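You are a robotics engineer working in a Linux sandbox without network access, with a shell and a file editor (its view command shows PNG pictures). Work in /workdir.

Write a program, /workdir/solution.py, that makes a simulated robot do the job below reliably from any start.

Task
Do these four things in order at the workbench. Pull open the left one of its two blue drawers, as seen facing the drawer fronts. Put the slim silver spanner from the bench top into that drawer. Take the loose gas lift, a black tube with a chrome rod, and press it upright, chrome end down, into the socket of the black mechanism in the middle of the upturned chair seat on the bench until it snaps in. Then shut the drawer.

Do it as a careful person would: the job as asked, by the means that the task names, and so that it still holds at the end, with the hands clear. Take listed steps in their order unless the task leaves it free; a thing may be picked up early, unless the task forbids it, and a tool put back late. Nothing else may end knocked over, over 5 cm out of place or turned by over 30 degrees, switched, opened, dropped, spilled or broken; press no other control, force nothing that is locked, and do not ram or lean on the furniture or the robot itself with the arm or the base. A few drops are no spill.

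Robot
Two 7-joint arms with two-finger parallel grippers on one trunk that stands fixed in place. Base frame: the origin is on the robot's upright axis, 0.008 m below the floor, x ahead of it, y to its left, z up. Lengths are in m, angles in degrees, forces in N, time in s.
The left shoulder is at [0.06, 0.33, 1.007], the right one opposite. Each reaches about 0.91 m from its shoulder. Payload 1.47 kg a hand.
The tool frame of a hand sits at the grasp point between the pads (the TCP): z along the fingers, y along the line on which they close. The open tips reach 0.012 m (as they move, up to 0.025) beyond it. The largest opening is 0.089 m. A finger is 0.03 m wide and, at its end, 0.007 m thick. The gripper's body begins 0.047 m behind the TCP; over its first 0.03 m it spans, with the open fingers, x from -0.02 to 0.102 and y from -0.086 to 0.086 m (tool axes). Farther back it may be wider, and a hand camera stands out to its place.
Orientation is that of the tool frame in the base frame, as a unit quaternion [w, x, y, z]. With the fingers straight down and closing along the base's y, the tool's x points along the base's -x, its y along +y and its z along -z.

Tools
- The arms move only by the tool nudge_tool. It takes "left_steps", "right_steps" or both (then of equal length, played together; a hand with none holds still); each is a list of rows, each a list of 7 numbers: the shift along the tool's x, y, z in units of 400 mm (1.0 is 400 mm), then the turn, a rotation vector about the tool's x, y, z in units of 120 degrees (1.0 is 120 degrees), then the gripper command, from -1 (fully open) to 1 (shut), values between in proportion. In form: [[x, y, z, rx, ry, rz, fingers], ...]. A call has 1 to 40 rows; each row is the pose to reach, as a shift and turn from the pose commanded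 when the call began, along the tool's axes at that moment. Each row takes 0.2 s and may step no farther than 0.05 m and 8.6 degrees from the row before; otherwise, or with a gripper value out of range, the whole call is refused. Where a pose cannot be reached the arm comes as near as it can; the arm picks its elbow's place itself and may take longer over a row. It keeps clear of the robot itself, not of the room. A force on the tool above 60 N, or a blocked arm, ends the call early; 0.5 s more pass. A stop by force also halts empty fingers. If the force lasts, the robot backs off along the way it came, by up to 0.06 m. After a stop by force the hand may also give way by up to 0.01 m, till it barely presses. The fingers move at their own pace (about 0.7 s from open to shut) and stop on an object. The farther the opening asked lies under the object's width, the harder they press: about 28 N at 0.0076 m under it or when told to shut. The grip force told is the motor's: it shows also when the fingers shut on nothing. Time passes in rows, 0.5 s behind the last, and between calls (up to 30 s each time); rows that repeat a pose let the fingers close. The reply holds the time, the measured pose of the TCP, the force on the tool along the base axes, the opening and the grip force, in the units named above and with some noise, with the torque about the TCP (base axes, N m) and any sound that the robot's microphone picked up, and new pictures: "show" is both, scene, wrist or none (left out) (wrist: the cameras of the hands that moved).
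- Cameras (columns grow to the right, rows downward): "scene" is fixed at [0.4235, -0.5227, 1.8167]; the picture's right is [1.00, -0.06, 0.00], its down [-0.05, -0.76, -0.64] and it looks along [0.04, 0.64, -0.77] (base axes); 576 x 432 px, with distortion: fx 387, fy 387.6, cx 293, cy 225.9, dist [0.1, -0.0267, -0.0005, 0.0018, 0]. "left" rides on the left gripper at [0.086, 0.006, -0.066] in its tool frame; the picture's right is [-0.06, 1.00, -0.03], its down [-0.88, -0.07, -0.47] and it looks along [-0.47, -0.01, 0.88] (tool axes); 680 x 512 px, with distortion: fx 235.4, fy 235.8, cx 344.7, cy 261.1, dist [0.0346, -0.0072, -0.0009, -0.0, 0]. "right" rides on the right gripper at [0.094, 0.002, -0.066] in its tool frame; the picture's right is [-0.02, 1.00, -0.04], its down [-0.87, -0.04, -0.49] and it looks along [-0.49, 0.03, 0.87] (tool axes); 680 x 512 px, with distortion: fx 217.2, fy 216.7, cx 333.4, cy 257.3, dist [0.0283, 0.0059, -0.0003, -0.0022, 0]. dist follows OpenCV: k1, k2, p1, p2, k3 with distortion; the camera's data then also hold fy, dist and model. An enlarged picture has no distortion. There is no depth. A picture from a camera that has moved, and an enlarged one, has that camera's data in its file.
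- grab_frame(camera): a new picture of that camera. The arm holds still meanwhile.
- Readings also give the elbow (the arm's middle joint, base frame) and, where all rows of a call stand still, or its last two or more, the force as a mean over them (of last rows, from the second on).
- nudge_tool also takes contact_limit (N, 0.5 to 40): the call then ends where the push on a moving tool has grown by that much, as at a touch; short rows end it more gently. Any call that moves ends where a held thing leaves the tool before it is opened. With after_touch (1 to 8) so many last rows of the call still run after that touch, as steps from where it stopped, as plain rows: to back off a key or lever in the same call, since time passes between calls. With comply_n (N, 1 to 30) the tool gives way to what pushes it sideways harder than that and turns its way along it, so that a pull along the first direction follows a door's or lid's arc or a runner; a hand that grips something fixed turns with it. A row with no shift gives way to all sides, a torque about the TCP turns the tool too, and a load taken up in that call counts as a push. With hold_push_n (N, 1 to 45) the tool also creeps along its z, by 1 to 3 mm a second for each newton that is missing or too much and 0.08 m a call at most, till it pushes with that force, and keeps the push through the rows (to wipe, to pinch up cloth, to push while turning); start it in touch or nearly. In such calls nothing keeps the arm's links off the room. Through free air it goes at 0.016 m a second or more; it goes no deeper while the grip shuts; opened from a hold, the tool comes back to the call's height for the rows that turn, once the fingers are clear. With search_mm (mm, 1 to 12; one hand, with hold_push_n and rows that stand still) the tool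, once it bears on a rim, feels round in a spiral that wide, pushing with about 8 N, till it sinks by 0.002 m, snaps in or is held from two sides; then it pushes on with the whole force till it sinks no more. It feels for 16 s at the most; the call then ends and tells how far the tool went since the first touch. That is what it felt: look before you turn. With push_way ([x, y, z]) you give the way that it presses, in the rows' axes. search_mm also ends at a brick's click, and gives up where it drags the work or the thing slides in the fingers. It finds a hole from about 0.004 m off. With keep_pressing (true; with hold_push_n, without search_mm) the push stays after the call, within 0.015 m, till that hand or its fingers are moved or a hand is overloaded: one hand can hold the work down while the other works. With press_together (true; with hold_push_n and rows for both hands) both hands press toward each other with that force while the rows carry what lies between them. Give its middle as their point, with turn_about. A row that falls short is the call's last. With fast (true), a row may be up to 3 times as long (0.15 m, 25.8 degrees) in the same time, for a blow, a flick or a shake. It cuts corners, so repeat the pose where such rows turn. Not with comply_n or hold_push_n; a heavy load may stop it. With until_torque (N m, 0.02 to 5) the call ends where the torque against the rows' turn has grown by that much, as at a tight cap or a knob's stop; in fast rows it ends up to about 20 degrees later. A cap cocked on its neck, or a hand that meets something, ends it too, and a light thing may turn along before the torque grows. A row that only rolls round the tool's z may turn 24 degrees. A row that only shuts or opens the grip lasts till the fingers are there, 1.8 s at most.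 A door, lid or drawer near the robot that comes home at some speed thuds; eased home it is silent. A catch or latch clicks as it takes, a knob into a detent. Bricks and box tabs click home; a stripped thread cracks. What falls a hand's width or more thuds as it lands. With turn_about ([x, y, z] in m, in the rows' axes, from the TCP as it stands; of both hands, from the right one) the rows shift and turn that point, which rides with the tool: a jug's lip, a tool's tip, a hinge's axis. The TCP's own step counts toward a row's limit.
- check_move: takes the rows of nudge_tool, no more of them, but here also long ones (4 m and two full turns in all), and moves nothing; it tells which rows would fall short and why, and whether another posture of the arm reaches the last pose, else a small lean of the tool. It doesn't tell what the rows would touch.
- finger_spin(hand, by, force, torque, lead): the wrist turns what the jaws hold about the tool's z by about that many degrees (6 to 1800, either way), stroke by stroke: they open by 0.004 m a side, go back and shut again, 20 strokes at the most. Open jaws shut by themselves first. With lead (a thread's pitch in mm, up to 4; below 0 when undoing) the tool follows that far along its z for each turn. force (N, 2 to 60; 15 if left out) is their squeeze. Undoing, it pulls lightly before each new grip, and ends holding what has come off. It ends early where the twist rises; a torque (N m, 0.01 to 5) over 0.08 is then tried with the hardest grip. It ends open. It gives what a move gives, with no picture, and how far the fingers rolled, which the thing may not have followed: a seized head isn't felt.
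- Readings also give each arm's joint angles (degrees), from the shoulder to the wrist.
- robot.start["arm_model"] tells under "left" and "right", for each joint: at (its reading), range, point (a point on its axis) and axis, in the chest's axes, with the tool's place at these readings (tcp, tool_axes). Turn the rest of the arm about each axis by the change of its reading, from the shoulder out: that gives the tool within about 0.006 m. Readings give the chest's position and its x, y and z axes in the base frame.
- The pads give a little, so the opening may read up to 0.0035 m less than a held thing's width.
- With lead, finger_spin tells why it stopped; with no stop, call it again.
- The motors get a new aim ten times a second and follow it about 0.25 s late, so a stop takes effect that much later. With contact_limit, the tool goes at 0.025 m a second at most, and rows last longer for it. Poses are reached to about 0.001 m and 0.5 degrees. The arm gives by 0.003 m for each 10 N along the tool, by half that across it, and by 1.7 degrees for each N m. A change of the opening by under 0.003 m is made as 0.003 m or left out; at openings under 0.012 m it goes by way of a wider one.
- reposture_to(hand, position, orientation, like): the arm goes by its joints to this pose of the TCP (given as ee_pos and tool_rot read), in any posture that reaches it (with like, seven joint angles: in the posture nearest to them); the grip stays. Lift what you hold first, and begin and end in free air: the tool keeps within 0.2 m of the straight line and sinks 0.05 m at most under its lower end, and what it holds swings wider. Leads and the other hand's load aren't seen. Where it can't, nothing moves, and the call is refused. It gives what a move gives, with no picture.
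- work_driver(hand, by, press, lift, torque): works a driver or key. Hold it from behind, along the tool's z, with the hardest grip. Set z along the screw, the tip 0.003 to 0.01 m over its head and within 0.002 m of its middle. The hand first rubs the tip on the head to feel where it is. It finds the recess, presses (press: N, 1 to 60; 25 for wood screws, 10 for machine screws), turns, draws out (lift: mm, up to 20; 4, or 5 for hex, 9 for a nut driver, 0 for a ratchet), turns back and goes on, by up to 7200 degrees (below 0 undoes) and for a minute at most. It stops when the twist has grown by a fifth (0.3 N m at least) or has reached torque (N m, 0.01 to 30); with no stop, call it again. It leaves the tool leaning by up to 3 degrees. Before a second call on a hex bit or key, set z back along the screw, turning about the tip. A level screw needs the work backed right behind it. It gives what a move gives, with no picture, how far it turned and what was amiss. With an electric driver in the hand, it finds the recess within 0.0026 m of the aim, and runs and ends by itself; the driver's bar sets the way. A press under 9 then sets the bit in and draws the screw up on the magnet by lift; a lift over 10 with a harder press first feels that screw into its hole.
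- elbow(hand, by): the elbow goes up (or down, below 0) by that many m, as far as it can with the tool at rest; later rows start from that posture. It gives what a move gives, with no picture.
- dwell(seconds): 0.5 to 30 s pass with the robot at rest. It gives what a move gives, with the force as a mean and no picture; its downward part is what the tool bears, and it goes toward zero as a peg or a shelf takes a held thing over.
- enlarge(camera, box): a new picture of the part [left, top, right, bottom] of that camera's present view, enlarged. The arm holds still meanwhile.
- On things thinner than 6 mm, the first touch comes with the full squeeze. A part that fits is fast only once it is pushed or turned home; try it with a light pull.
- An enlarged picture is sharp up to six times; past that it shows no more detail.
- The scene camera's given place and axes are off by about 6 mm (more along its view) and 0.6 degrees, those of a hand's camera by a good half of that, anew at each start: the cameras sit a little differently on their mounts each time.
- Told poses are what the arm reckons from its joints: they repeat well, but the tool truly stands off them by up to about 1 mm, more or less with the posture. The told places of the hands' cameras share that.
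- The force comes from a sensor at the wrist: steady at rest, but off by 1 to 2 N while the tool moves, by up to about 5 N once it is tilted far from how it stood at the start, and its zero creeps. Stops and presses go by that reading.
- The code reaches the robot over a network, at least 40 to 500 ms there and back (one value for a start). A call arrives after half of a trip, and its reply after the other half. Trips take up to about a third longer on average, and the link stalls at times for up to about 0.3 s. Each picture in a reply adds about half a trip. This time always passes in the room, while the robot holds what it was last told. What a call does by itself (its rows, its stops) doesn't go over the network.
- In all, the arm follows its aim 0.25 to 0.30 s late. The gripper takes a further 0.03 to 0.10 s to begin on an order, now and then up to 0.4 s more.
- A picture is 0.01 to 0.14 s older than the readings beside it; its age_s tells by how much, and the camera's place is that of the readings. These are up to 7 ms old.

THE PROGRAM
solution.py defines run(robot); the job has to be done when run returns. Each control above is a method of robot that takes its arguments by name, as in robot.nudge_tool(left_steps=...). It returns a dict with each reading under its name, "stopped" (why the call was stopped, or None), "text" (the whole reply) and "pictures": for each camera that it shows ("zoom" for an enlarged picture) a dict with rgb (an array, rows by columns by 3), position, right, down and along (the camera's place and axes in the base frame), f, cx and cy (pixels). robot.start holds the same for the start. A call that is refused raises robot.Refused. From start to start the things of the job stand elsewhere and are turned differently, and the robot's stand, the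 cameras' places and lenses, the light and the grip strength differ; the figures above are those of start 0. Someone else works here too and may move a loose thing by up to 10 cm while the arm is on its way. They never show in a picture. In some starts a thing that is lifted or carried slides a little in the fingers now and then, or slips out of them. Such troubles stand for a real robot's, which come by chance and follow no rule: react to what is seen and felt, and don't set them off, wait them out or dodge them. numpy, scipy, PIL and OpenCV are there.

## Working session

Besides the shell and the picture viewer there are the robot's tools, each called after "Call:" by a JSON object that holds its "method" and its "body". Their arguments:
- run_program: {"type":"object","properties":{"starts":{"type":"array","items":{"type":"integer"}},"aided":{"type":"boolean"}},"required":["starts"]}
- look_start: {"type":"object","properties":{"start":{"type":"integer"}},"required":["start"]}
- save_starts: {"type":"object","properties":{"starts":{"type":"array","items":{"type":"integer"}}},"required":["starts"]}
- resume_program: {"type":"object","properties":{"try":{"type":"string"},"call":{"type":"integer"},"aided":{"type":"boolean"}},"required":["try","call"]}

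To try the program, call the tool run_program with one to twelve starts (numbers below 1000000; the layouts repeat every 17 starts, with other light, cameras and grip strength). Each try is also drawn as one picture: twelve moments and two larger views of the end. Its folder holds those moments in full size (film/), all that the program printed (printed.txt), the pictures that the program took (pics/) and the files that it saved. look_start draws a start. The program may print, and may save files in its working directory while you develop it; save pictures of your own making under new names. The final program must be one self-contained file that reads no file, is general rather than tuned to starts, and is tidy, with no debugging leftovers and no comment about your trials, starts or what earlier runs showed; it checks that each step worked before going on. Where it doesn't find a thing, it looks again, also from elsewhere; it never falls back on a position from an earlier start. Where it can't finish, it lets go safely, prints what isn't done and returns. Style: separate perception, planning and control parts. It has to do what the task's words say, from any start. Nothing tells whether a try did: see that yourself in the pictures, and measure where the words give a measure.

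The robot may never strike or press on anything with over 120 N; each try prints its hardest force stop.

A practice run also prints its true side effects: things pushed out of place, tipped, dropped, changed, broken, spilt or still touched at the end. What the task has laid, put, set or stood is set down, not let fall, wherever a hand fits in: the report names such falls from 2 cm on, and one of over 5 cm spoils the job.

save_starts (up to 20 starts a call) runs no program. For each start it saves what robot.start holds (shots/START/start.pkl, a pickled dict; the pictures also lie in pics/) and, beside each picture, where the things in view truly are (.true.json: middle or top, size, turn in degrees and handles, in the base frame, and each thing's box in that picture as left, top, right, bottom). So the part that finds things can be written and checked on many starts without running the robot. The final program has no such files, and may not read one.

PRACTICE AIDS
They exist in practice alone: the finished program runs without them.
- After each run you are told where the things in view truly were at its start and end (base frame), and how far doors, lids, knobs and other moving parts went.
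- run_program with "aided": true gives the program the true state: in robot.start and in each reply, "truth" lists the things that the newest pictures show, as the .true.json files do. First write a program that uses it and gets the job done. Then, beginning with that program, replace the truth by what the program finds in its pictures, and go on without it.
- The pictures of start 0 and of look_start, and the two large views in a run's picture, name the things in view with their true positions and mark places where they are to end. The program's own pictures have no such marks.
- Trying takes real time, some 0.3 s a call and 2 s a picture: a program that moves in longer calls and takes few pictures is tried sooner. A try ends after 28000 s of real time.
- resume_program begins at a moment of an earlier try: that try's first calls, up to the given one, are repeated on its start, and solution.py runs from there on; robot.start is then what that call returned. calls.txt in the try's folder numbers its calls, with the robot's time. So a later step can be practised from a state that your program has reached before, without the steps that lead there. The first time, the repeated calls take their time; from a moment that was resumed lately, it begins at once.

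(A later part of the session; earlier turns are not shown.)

View /workdir/dev/m0.png

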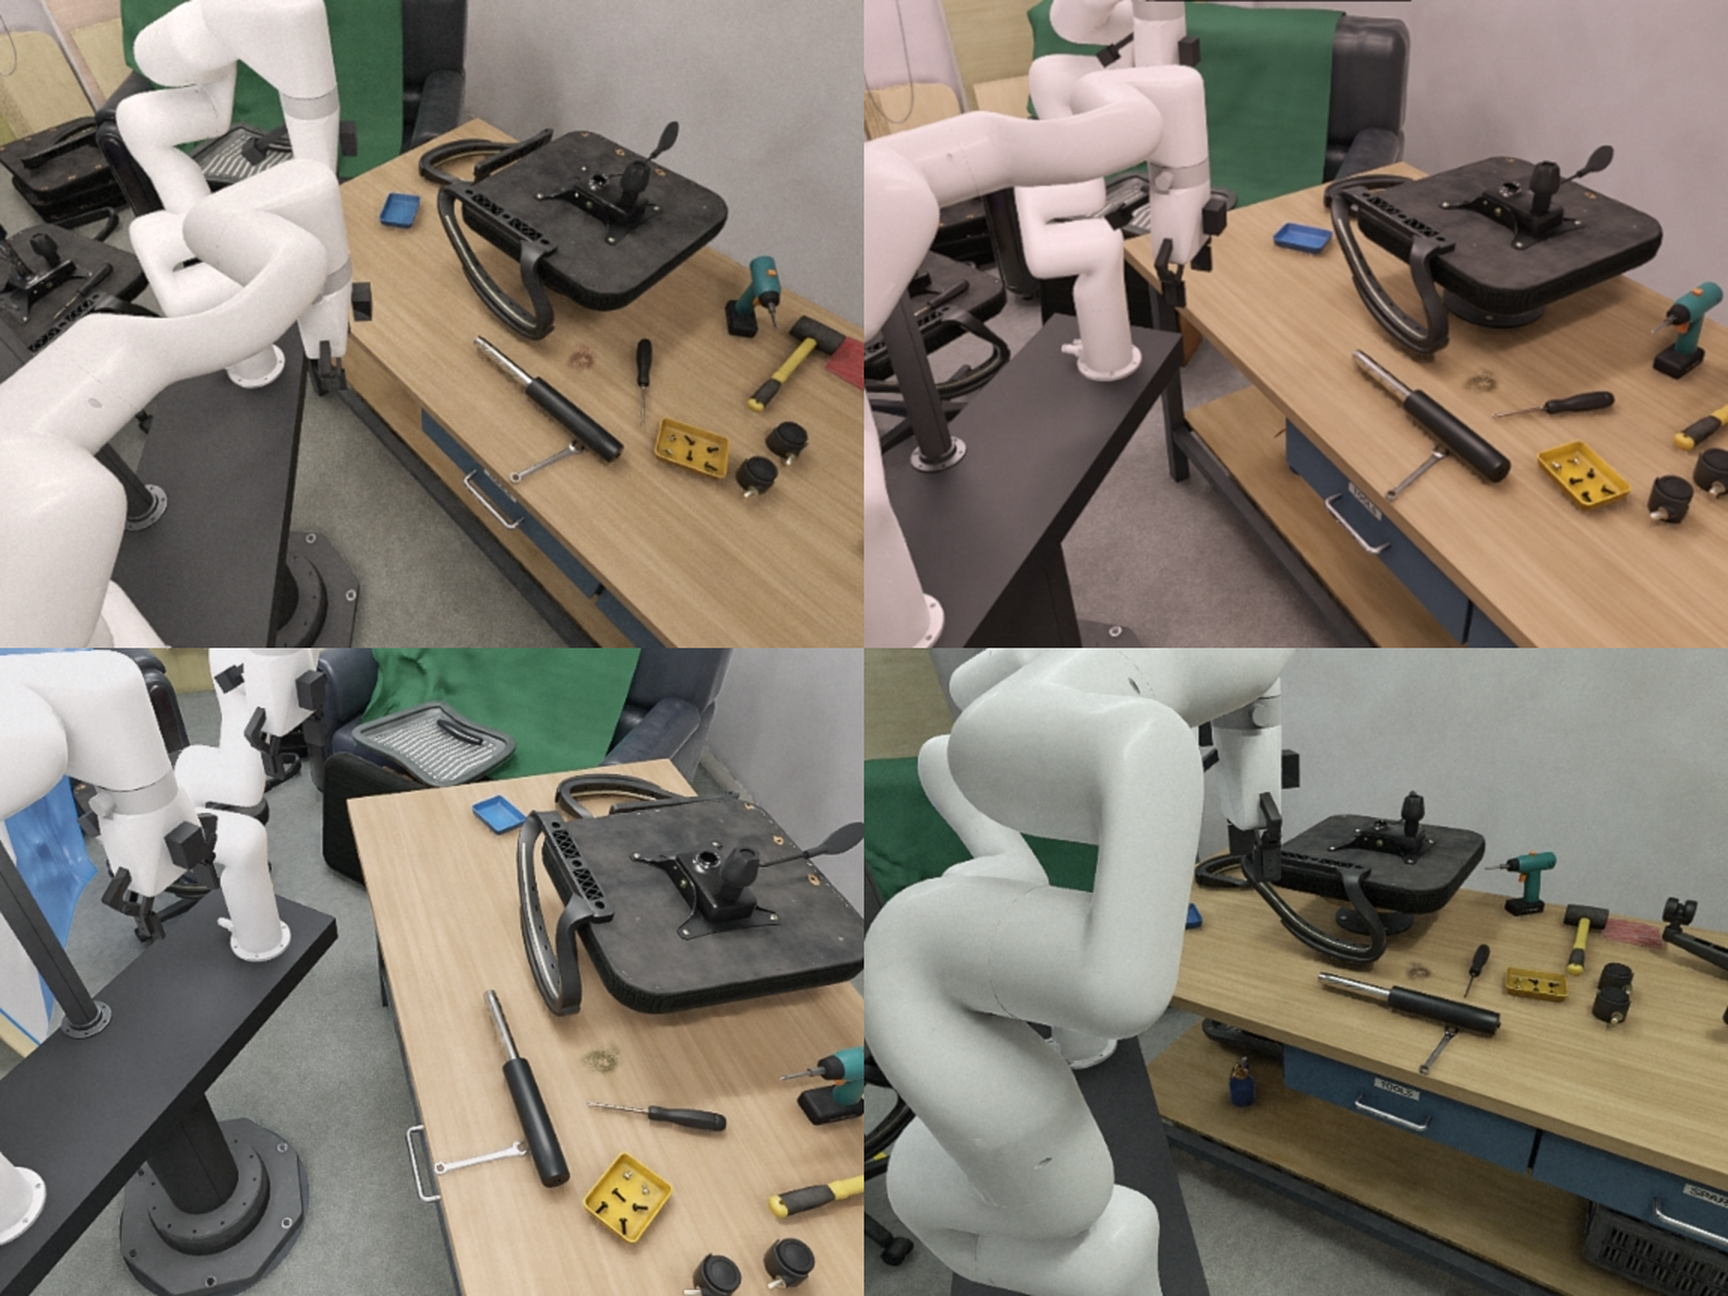

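View /workdir/dev/m1.png

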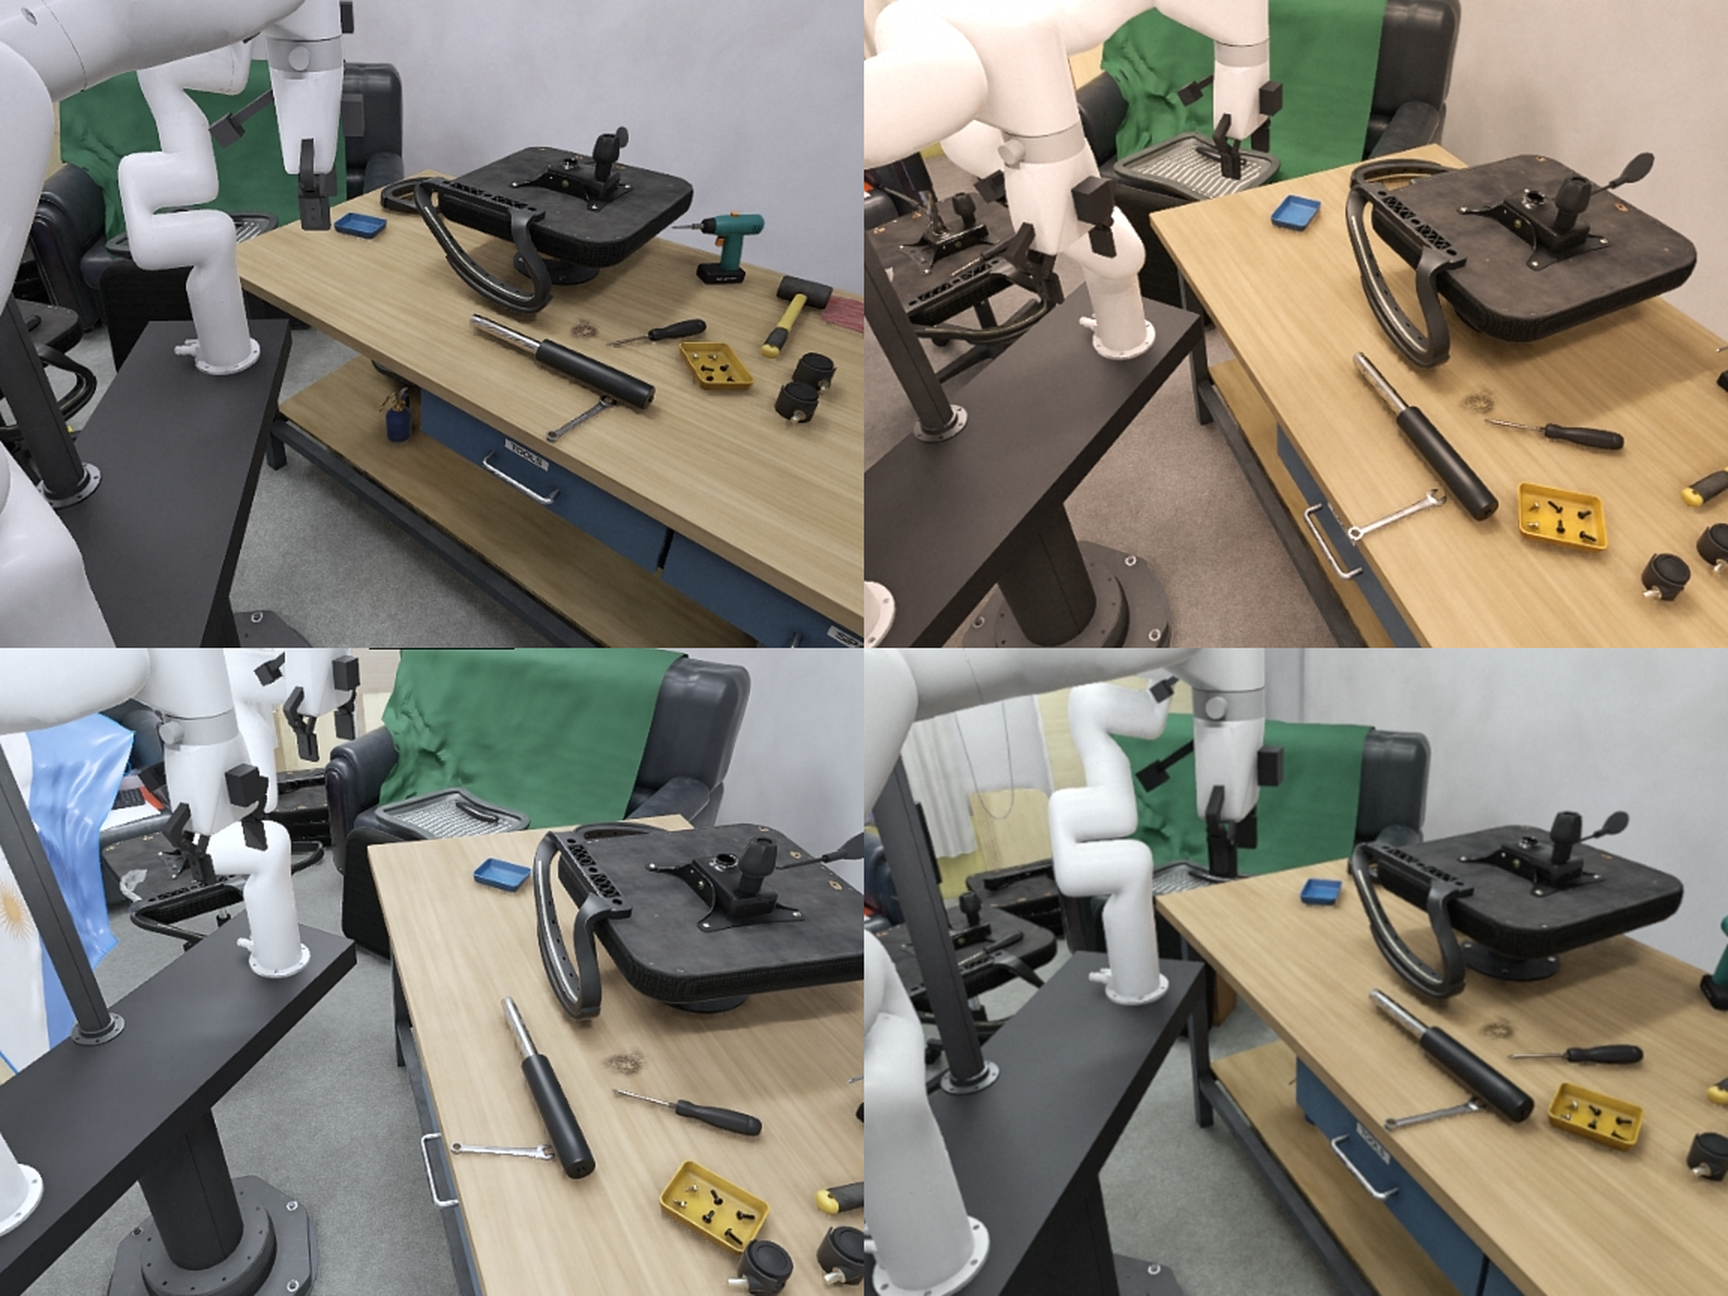

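View /workdir/dev/m2.png

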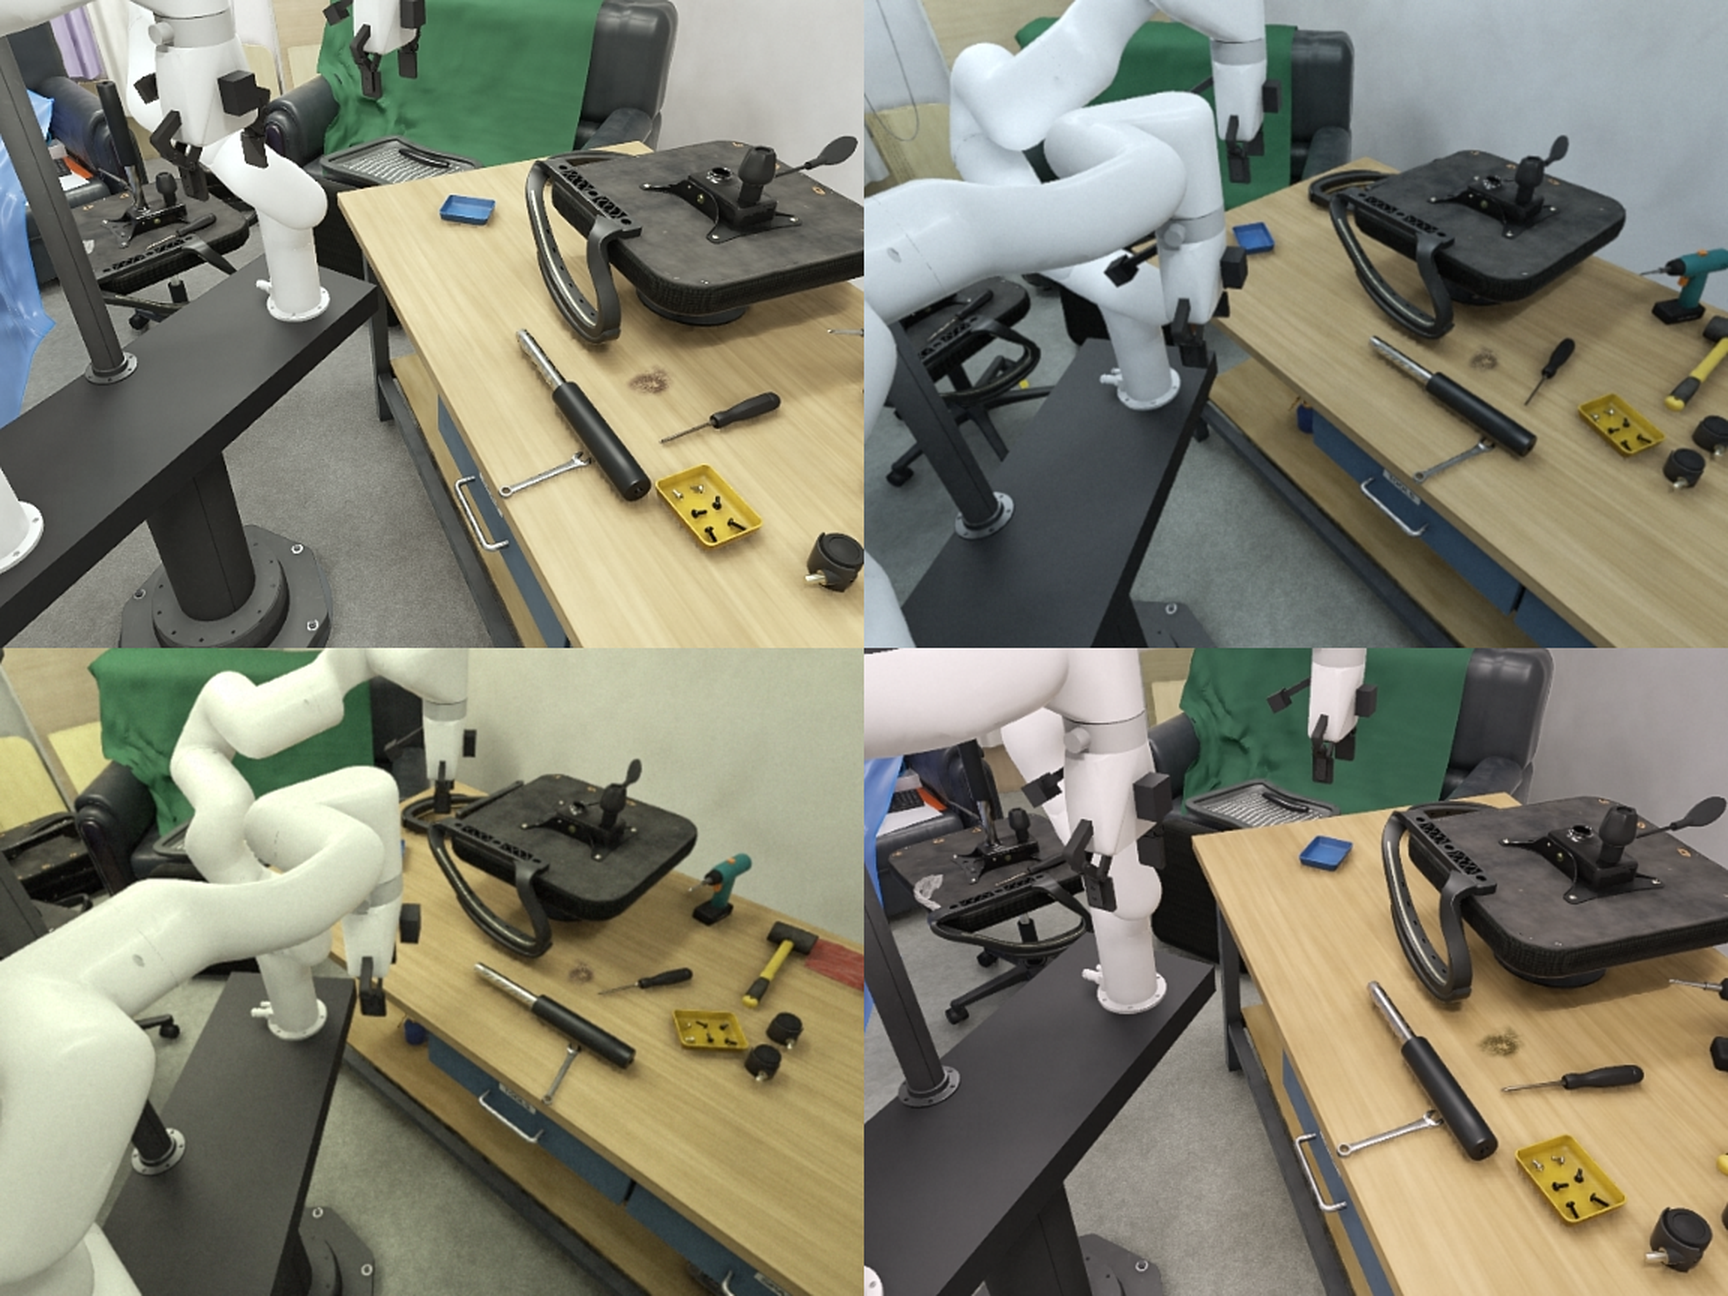

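View /workdir/dev/m3.png

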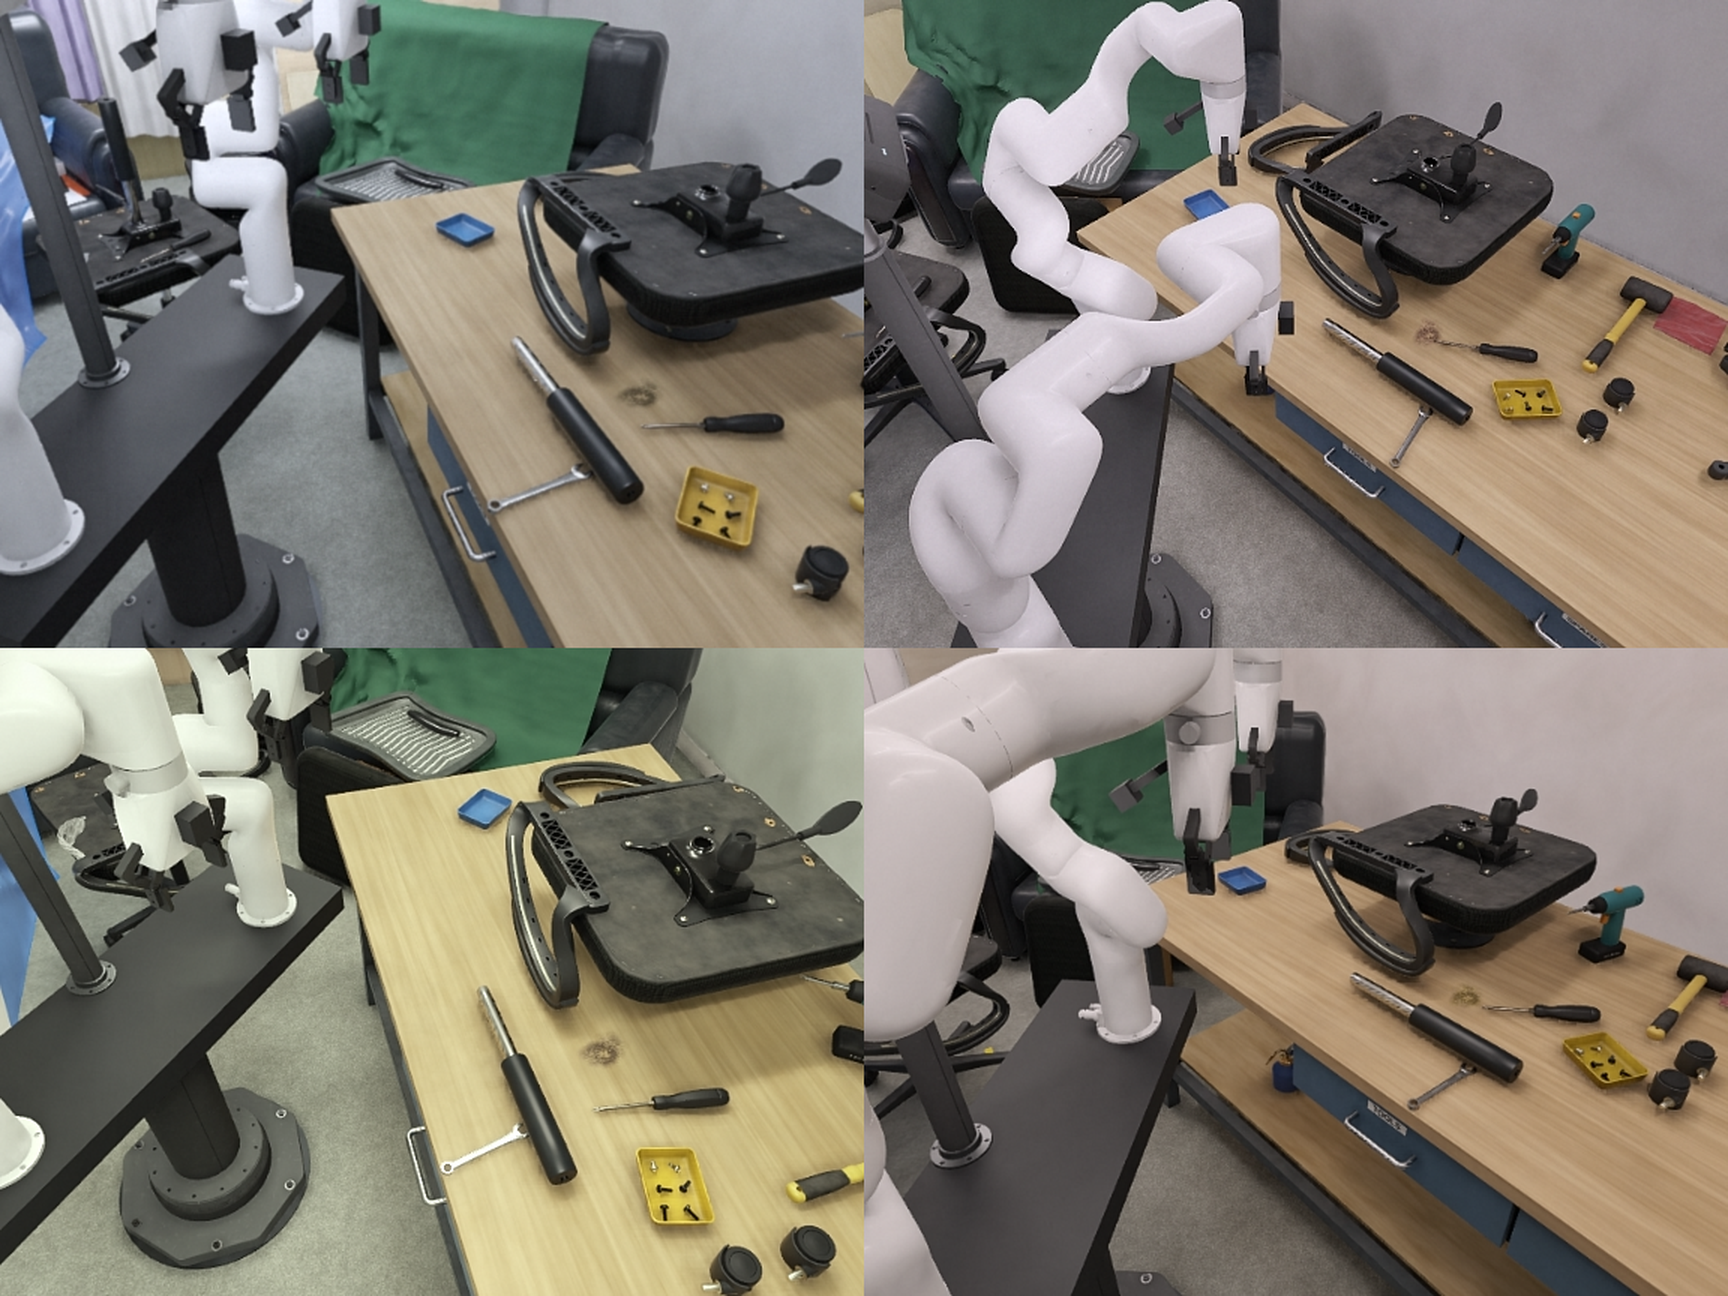

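```bash
cd /workdir && cat > dev/common.py <<'E'
import pickle,json,numpy as np,cv2,glob,os
from PIL import Image
np.set_printoptions(precision=4,suppress=True,linewidth=160)
def load(s):
    d=pickle.load(open(f'/workdir/shots/{s}/start.pkl','rb'))
    T={}
    for c in ['scene','left','right']:
        for t in json.load(open(f'/workdir/shots/{s}/pics/000_{c}.true.json'))['things']: T[t['name']]=t
    return d,T
def frame(T):
    h=np.array(T['tool drawer']['handles'][0]);m=np.array(T['tilt mechanism']['centre'])
    c=np.array(T['tool drawer']['centre'])
    a=np.arctan2(*(m-h)[[1,0]])-np.arctan2(0.272,0.597)
    n=np.array([np.cos(a),np.sin(a),0]);u=np.array([n[1],-n[0],0])
    o=h.copy();o[2]=m[2]-0.236
    return o,np.array([u,n,[0,0,1.]]).T
def proj(p,X):
    R=np.array([p['right'],p['down'],p['along']]);Y=(X-np.array(p['position']))@R.T
    x=Y[...,0]/Y[...,2];y=Y[...,1]/Y[...,2]
    k=p.get('dist',None)
    if k is not None:
        r=x*x+y*y;g=1+k[0]*r+k[1]*r*r+k[4]*r**3
        x,y=x*g+2*k[2]*x*y+k[3]*(r+2*x*x),y*g+k[2]*(r+2*y*y)+2*k[3]*x*y
    return np.stack([x*p['f']+p['cx'],y*p.get('fy',p['f'])+p['cy']],-1)
E
cat > dev/a1.py <<'E'
from common import *
ims=[]
for s in range(17):
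    d,T=load(s);o,B=frame(T)
    print(s,o,round(np.degrees(np.arctan2(B[1,1],B[0,1])),1),*[(n[:5],((np.array(t['centre'])-o)@B).round(3).tolist()) for n,t in T.items() if 'screw' not in n and 'arm' not in n],'Lsh',((np.array([.06,.33,1.007])-o)@B).round(2),'Rsh',((np.array([.06,-.33,1.007])-o)@B).round(2))
    if s in(0,2,13,14):
        U,N=np.meshgrid(np.arange(-.7,.5,.0015),np.arange(.75,-.15,-.0015))
        X=o+U[...,None]*B[:,0]+N[...,None]*B[:,1]
        p=d['pictures']['scene' if s!=0 else 'left'];m=proj(p,X).astype('f')
        im=cv2.remap(p['rgb'],m[...,0],m[...,1],cv2.INTER_CUBIC)
        for u in np.arange(-.7,.5,.1):
            for n in np.arange(-.1,.75,.1): cv2.circle(im,(round((u+.7)/.0015),round((.75-n)/.0015)),2,(255,0,0) if abs(u)+abs(n)>.01 else (0,255,0),-1)
        ims.append(im)
Image.fromarray(np.vstack([np.hstack(ims[:2]),np.hstack(ims[2:])])).save('v.png')
E
cd dev && python3 a1.py
```

```text
0 [0.563 0.005 0.756] 38.2 ('tool ', [-0.001, 0.208, -0.124]) ('spann', [0.047, 0.112, 0.006]) ('tilt ', [-0.272, 0.597, 0.236]) Lsh [-0.57 -0.19  0.25] Rsh [-0.05 -0.6   0.25]
1 [0.607 0.112 0.758] 49.1 ('tool ', [-0.001, 0.207, -0.124]) ('spann', [0.05, 0.103, 0.005]) ('tilt ', [-0.272, 0.597, 0.236]) Lsh [-0.56 -0.19  0.25] Rsh [-0.12 -0.69  0.25]
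2 [0.574 0.071 0.748] 40.0 ('tool ', [-0.001, 0.208, -0.124]) ('spann', [0.068, 0.101, 0.005]) ('tilt ', [-0.272, 0.597, 0.236]) Lsh [-0.53 -0.23  0.26] Rsh [-0.02 -0.65  0.26]
3 [0.578 0.001 0.758] 39.0 ('tool ', [-0.001, 0.208, -0.124]) ('spann', [0.055, 0.105, 0.005]) ('tilt ', [-0.272, 0.597, 0.236]) Lsh [-0.58 -0.2   0.25] Rsh [-0.07 -0.61  0.25]
4 [0.612 0.066 0.746] 46.8 ('tool ', [-0.001, 0.207, -0.124]) ('spann', [0.058, 0.112, 0.005]) ('tilt ', [-0.272, 0.598, 0.236]) Lsh [-0.58 -0.19  0.26] Rsh [-0.13 -0.67  0.26]
5 [0.595 0.123 0.742] 51.0 ('tool ', [-0.001, 0.208, -0.123]) ('spann', [0.066, 0.096, 0.006]) ('tilt ', [-0.272, 0.597, 0.236]) Lsh [-0.55 -0.18  0.26] Rsh [-0.13 -0.69  0.26]
6 [0.556 0.064 0.744] 38.4 ('tool ', [-0.001, 0.208, -0.124]) ('spann', [0.068, 0.104, 0.005]) ('tilt ', [-0.272, 0.597, 0.236]) Lsh [-0.52 -0.22  0.26] Rsh [ 0.   -0.63  0.26]
7 [0.544 0.021 0.74 ] 39.7 ('tool ', [-0.0, 0.208, -0.124]) ('spann', [0.055, 0.112, 0.005]) ('tilt ', [-0.272, 0.597, 0.236]) Lsh [-0.55 -0.18  0.27] Rsh [-0.04 -0.6   0.27]
8 [0.582 0.113 0.743] 50.4 ('tool ', [-0.0, 0.207, -0.124]) ('spann', [0.052, 0.1, 0.005]) ('tilt ', [-0.272, 0.597, 0.236]) Lsh [-0.54 -0.17  0.26] Rsh [-0.12 -0.67  0.26]
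9 [0.569 0.171 0.752] 49.6 ('tool ', [-0.0, 0.209, -0.124]) ('spann', [0.055, 0.107, 0.005]) ('tilt ', [-0.272, 0.597, 0.236]) Lsh [-0.49 -0.21  0.25] Rsh [-0.06 -0.71  0.25]
10 [0.523 0.164 0.759] 51.3 ('tool ', [-0.0, 0.208, -0.124]) ('spann', [0.052, 0.102, 0.005]) ('tilt ', [-0.272, 0.598, 0.236]) ('gas l', [-0.157, 0.204, 0.026]) Lsh [-0.47 -0.16  0.25] Rsh [-0.05 -0.68  0.25]
11 [0.49  0.149 0.749] 40.3 ('tool ', [-0.001, 0.208, -0.124]) ('spann', [0.051, 0.11, 0.006]) ('tilt ', [-0.272, 0.597, 0.236]) ('gas l', [-0.164, 0.212, 0.026]) Lsh [-0.42 -0.21  0.26] Rsh [ 0.09 -0.64  0.26]
12 [ 0.593 -0.036  0.748] 38.7 ('tool ', [-0.001, 0.208, -0.124]) ('spann', [0.064, 0.107, 0.005]) ('tilt ', [-0.272, 0.597, 0.236]) Lsh [-0.62 -0.19  0.26] Rsh [-0.1  -0.6   0.26]
13 [0.564 0.108 0.751] 46.0 ('tool ', [-0.001, 0.208, -0.124]) ('spann', [0.07, 0.112, 0.005]) ('tilt ', [-0.272, 0.598, 0.236]) Lsh [-0.52 -0.19  0.26] Rsh [-0.06 -0.67  0.26]
14 [0.621 0.014 0.742] 45.1 ('tool ', [-0.0, 0.207, -0.124]) ('spann', [0.053, 0.104, 0.005]) ('tilt ', [-0.272, 0.597, 0.236]) Lsh [-0.62 -0.17  0.26] Rsh [-0.15 -0.64  0.26]
15 [0.555 0.164 0.746] 47.8 ('tool ', [-0.001, 0.208, -0.124]) ('spann', [0.055, 0.111, 0.005]) ('tilt ', [-0.272, 0.597, 0.236]) Lsh [-0.48 -0.21  0.26] Rsh [-0.04 -0.7   0.26]
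16 [0.596 0.077 0.742] 46.9 ('tool ', [-0.001, 0.207, -0.124]) ('spann', [0.068, 0.1, 0.006]) ('tilt ', [-0.272, 0.597, 0.236]) Lsh [-0.56 -0.18  0.26] Rsh [-0.11 -0.66  0.26]
```

View /workdir/dev/v.png

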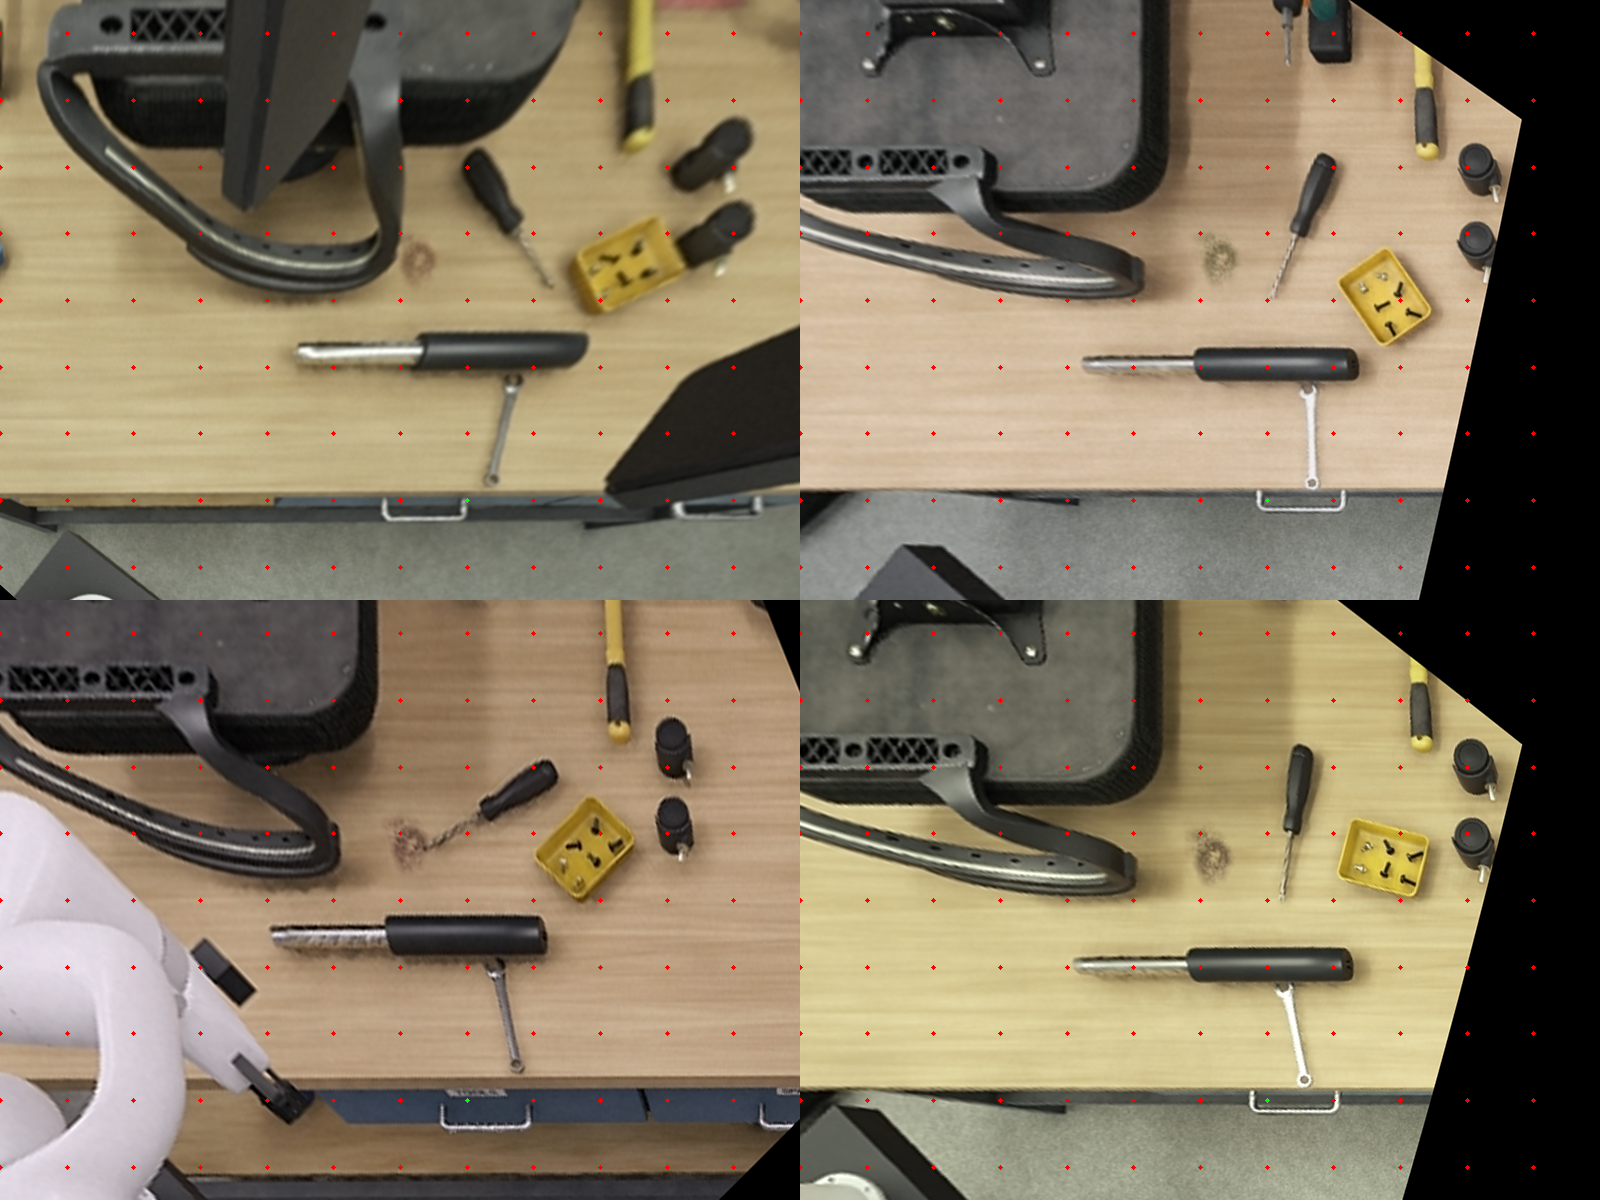

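```bash
cd /workdir && cat > dev/base.py <<'E'
import numpy as np, cv2, pickle
from scipy.spatial.transform import Rotation as Rot
np.set_printoptions(precision=4,suppress=True,linewidth=160)
UP=np.array([0,0,1.])
def unit(v): v=np.asarray(v,float); return v/np.linalg.norm(v)
def turn(axis,deg): return Rot.from_rotvec(unit(axis)*np.radians(deg)).as_matrix()
def axes(z,x):
    z=unit(z);x=unit(x-z*(z@x));return np.array([x,np.cross(z,x),z]).T
def proj(p,X):
    R=np.array([p['right'],p['down'],p['along']]);Y=(X-np.array(p['position']))@R.T
    x=Y[...,0]/Y[...,2];y=Y[...,1]/Y[...,2]
    k=p.get('dist',None)
    if k is not None:
        r=x*x+y*y;g=1+k[0]*r+k[1]*r*r+k[4]*r**3
        x,y=x*g+2*k[2]*x*y+k[3]*(r+2*x*x),y*g+k[2]*(r+2*y*y)+2*k[3]*x*y
    return np.stack([x*p['f']+p['cx'],y*p.get('fy',p['f'])+p['cy']],-1)
class R:
    def __init__(s,robot):
        s.r=robot;s.last=robot.start;s.g={h:(1 if s.last[h+'_grasp_force']>5 else 1-2*min(s.last[h+'_width'],.089)/.089) for h in('left','right')}
    def pose(s,h):
        q=s.last[h+'_tool_rot'];return np.array(s.last[h+'_ee_pos']),Rot.from_quat([*q[1:],q[0]]).as_matrix()
    def rows(s,h,p,Rm,step=.04,ang=7):
        p0,R0=s.pose(h)
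        d=np.zeros(3) if p is None else R0.T@(p-p0)
        w=np.zeros(3) if Rm is None else np.degrees(Rot.from_matrix(R0.T@Rm).as_rotvec())
        n=int(max(1,np.ceil(np.linalg.norm(d)/step),np.ceil(np.linalg.norm(w)/ang)))
        return [[*(d*k/n/.4),*(w*k/n/120),s.g[h]] for k in range(1,n+1)]
    def say(s,h,tag=''):
        l=s.last
        print(tag,h,'t',l['t'],l[h+'_ee_pos'],'F',l[h+'_force'],'T',l[h+'_wrist_torque'],'w',l[h+'_width'],l[h+'_grasp_force'],'q',l[h+'_joint angles'],l['stopped'],{k:v for k,v in l.items() if not k.startswith(('left_','right_','chest')) and k not in('t','text','stopped','pictures','truth','arm_model')})
    def move(s,h,p=None,Rm=None,w=None,step=.04,ang=7,hold=0,**kw):
        if w is not None: s.g[h]=1-2*w/.089
        rows=s.rows(h,p,Rm,step,ang);rows+=[rows[-1]]*hold
        s.last=s.r.nudge_tool(**{h+'_steps':[[float(x) for x in r] for r in rows]},**kw)
        s.say(h,'mv err %.4f'%(0 if p is None else np.linalg.norm(s.pose(h)[0]-p)));return s.last
    def rep(s,h,p,Rm,**kw):
        q=Rot.from_matrix(Rm).as_quat()
        s.last=s.r.reposture_to(hand=h,position=[float(x) for x in p],orientation=[float(x) for x in (q[3],*q[:3])],**kw);s.say(h,'rep')
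    def pic(s,c):
        return s.r.grab_frame(camera=c)['pictures'][c]
    def zoom(s,c,p,X,z):
        u=proj(p,X);H,W=p['rgb'].shape[:2];w,h=W/z/2,H/z/2
        x=np.clip(u[0],w,W-w);y=np.clip(u[1],h,H-h)
        return s.r.enlarge(camera=c,box=[int(x-w),int(y-h),int(x+w),int(y+h)])['pictures']['zoom']
def frame(truth):
    T={t['name']:t for t in truth}
    h=np.array(T['tool drawer']['handles'][0]);m=np.array(T['tilt mechanism']['centre'])
    a=np.arctan2(*(m-h)[[1,0]])-np.arctan2(0.272,0.597)
    n=np.array([np.cos(a),np.sin(a),0]);u=np.array([n[1],-n[0],0])
    o=h.copy();o[2]=m[2]-0.236
    return o,np.array([u,n,[0,0,1.]]).T,T
E
cat > dev/e1.py <<'E'
def run(robot):
    r=R(robot);print(robot.start['truth'])
    o,B,T=frame(robot.start['truth']);u,n,_=B.T
    P=lambda a,b,c:o+B@[a,b,c]
    sc=robot.start['pictures']['scene']
    z=r.zoom('scene',sc,P(-.3,.597,.26),6);print({k:v for k,v in z.items() if k!='rgb'},z['rgb'].shape)
    d=unit(P(-.31,.597,0)-[.06,.33,o[2]])
    Rl=axes(d*np.cos(.6)-UP*np.sin(.6),-UP)
    x=robot.check_move(left_steps=r.rows('left',P(-.31,.597,.45)-d*.08,Rl));print(x)
    r.move('left',P(-.31,.597,.45)-d*.08,Rl)
    p=r.pic('left');r.zoom('left',p,P(-.31,.597,.26),3)
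    Rl=axes(d*np.cos(1.2)-UP*np.sin(1.2),-UP)
    r.move('left',P(-.31,.597,.40)-d*.16,Rl)
    p=r.pic('left');r.zoom('left',p,P(-.31,.597,.26),4)
    Rr=axes(-UP+.2*n,-n)
    r.move('right',P(0,-.15,.1),Rr)
    x=robot.grab_frame(camera='right');print({k:v for k,v in x.items() if k!='pictures'})
    r.zoom('right',x['pictures']['right'],P(0,0,-.1),3)
    r.pic('scene')
E
cat dev/base.py dev/e1.py > solution.py
```

```text
(no output)
```

Call:
{"method": "run_program", "body": {"starts": [0], "aided": true}}

```text
start 0: the program ran to its end; ended at 11 s after 12 calls; force stops 0; side effects: none; picture: runs/002_start0/film.png
truly, at the start (base frame, m): tool drawer middle [0.726, 0.134, 0.632], slid to 0.0 (shut 0.0, open 0.36); spanner middle [0.68, 0.037, 0.762], turned 25.0 degrees; tilt mechanism middle [0.864, 0.588, 0.992], turned -52.0 degrees
truly, at the end (base frame, m): tool drawer middle [0.726, 0.134, 0.632], slid to 0.0 (shut 0.0, open 0.36); spanner middle [0.68, 0.037, 0.762], turned 25.0 degrees; tilt mechanism middle [0.864, 0.588, 0.992], turned -52.0 degrees; long screw middle [0.643, 0.531, 0.968], turned 7.0 degrees; short screw middle [0.736, 0.62, 0.966], turned -168.0 degrees; long screw middle [0.715, 0.44, 0.968], turned 44.0 degrees; tension knob of the bench seat middle [0.91, 0.53, 1.067], turned to 360.0 degrees (shut 0.0, open 1440.0); short screw middle [0.866, 0.455, 0.966], turned -94.0 degrees; chair seat middle [0.858, 0.596, 0.93], turned -52.0 degrees; left-hand loop armrest middle [0.624, 0.5, 0.883], turned -52.0 degrees; short screw middle [0.863, 0.72, 0.966], turned -131.0 degrees; gas lift tube of the bench seat middle [0.746, 0.122, 0.783], slid to -0.0 (shut -0.1, open 0.0); height lever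 of the bench seat middle [1.031, 0.727, 1.018], turned to -0.0 degrees (shut 0.0, open 7.0); gas lift middle [0.631, 0.267, 0.783], turned 38.0 degrees
truly, parts that move: tool drawer slides from 0 (shut) to 360 (open) mm: 0 at the start, 0 to 0 on the way, 0 at the end; tension knob of the bench seat turns from 0 (shut) to 1440 (open) degrees: 360 at the start, 360 to 360 on the way, 360 at the end; turntable turns from 0 (shut) to 360 (open) degrees: -0 at the start, -0 to -0 on the way, -0 at the end; height lever of the bench seat turns from 0 (shut) to 7 (open) degrees: -0 at the start, -0 to -0 on the way, -0 at the end; gas lift tube of the bench seat slides from -100 (shut) to 0 (open) mm: -0 at the start, -0 to -0 on the way, -0 at the end
 F [-0.2, -0.1, 0.1] T [0.01, -0.03, 0.01] w 0.0889 0.1 q [125.7, -9.1, -94.7, 139.8, -15.4, 28.9, -175.3] None {"right joints allow a turn about the tool's z of": [360.0, -30.0]}
{'stopped': None, 'text': 'taken', 'taken': '', 'truth': [{'name': 'tool drawer', 'centre': [0.726, 0.134, 0.632], 'handles': [[0.563, 0.005, 0.648]], 'moves': 'slides', 'axis': [-0.78, -0.62, 0.0], 'now': 0.0, 'shut_open': [0.0, 0.36]}, {'name': 'spanner', 'centre': [0.68, 0.037, 0.762], 'size': [0.173, 0.03, 0.009], 'yaw': 25.0, 'tilt': 1, 'foot_top_z': [0.756, 0.767], 'handles': [[0.681, 0.036, 0.762]]}, {'name': 'tilt mechanism', 'centre': [0.864, 0.588, 0.992], 'size': [0.24, 0.188, 0.048], 'yaw': -52.0, 'tilt': 0, 'foot_top_z': [0.968, 1.017]}, {'name': 'long screw', 'centre': [0.643, 0.531, 0.968], 'size': [0.013, 0.013, 0.024], 'yaw': 7.0, 'tilt': 0, 'foot_top_z': [0.956, 0.98]}, {'name': 'short screw', 'centre': [0.736, 0.62, 0.966], 'size': [0.013, 0.013, 0.018], 'yaw': -168.0, 'tilt': 0, 'foot_top_z': [0.957, 0.975]}, {'name': 'long screw',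 'centre': [0.715, 0.44, 0.968], 'size': [0.013, 0.013, 0.024], 'yaw': 44.0, 'tilt': 0, 'foot_top_z': [0.956, 0.98]}, {'name': 'tension knob of the bench seat', 'centre': [0.91, 0.53, 1.067], 'handles': [[0.91, 0.53, 1.076]], 'moves': 'turns', 'axis': [0.0, 0.0, -1.0], 'pivot': [0.91, 0.53, 1.018], 'now': 360.0, 'shut_open': [0.0, 1440.0]}, {'name': 'short screw', 'centre': [0.866, 0.455, 0.966], 'size': [0.013, 0.013, 0.018], 'yaw': -94.0, 'tilt': 0, 'foot_top_z': [0.957, 0.975]}, {'name': 'chair seat', 'centre': [0.858, 0.596, 0.93], 'size': [0.48, 0.48, 0.075], 'yaw': -52.0, 'tilt': 0, 'foot_top_z': [0.893, 0.968]}, {'name': 'left-hand loop armrest', 'centre': [0.624, 0.5, 0.883], 'size': [0.415, 0.113, 0.209], 'yaw': -52.0, 'tilt': 0, 'foot_top_z': [0.779, 0.988]}, {'name': 'short screw', 'centre': [0.863, 0.72, 0.966], 'size': [0.013, 0.013, 0.018], 'yaw': -131.0, 'tilt': 0, 'foot_top_z': [0.957, 0.975]}, {'name': 'gas lift tube of the bench seat', 'centre': [0.746, 0.122, 0.783], 'moves': 'slides', 'axis': [0.62, -0.78, 0.0], 'now': -0.0, 'shut_open': [-0.1, 0.0]}, {'name': 'height lever of the bench seat', 'centre': [1.031, 0.727, 1.018], 'handles': [[1.071, 0.769, 1.024]], 'moves': 'turns', 'axis': [-0.62, 0.78, 0.0], 'pivot': [0.89, 0.62, 0.998], 'now': -0.0, 'shut_open': [0.0, 7.0]}, {'name': 'gas lift', 'centre': [0.631, 0.267, 0.783], 'size': [0.028, 0.028, 0.197], 'yaw': 38.0, 'tilt': 90, 'foot_top_z': [0.769, 0.797]}]}
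```

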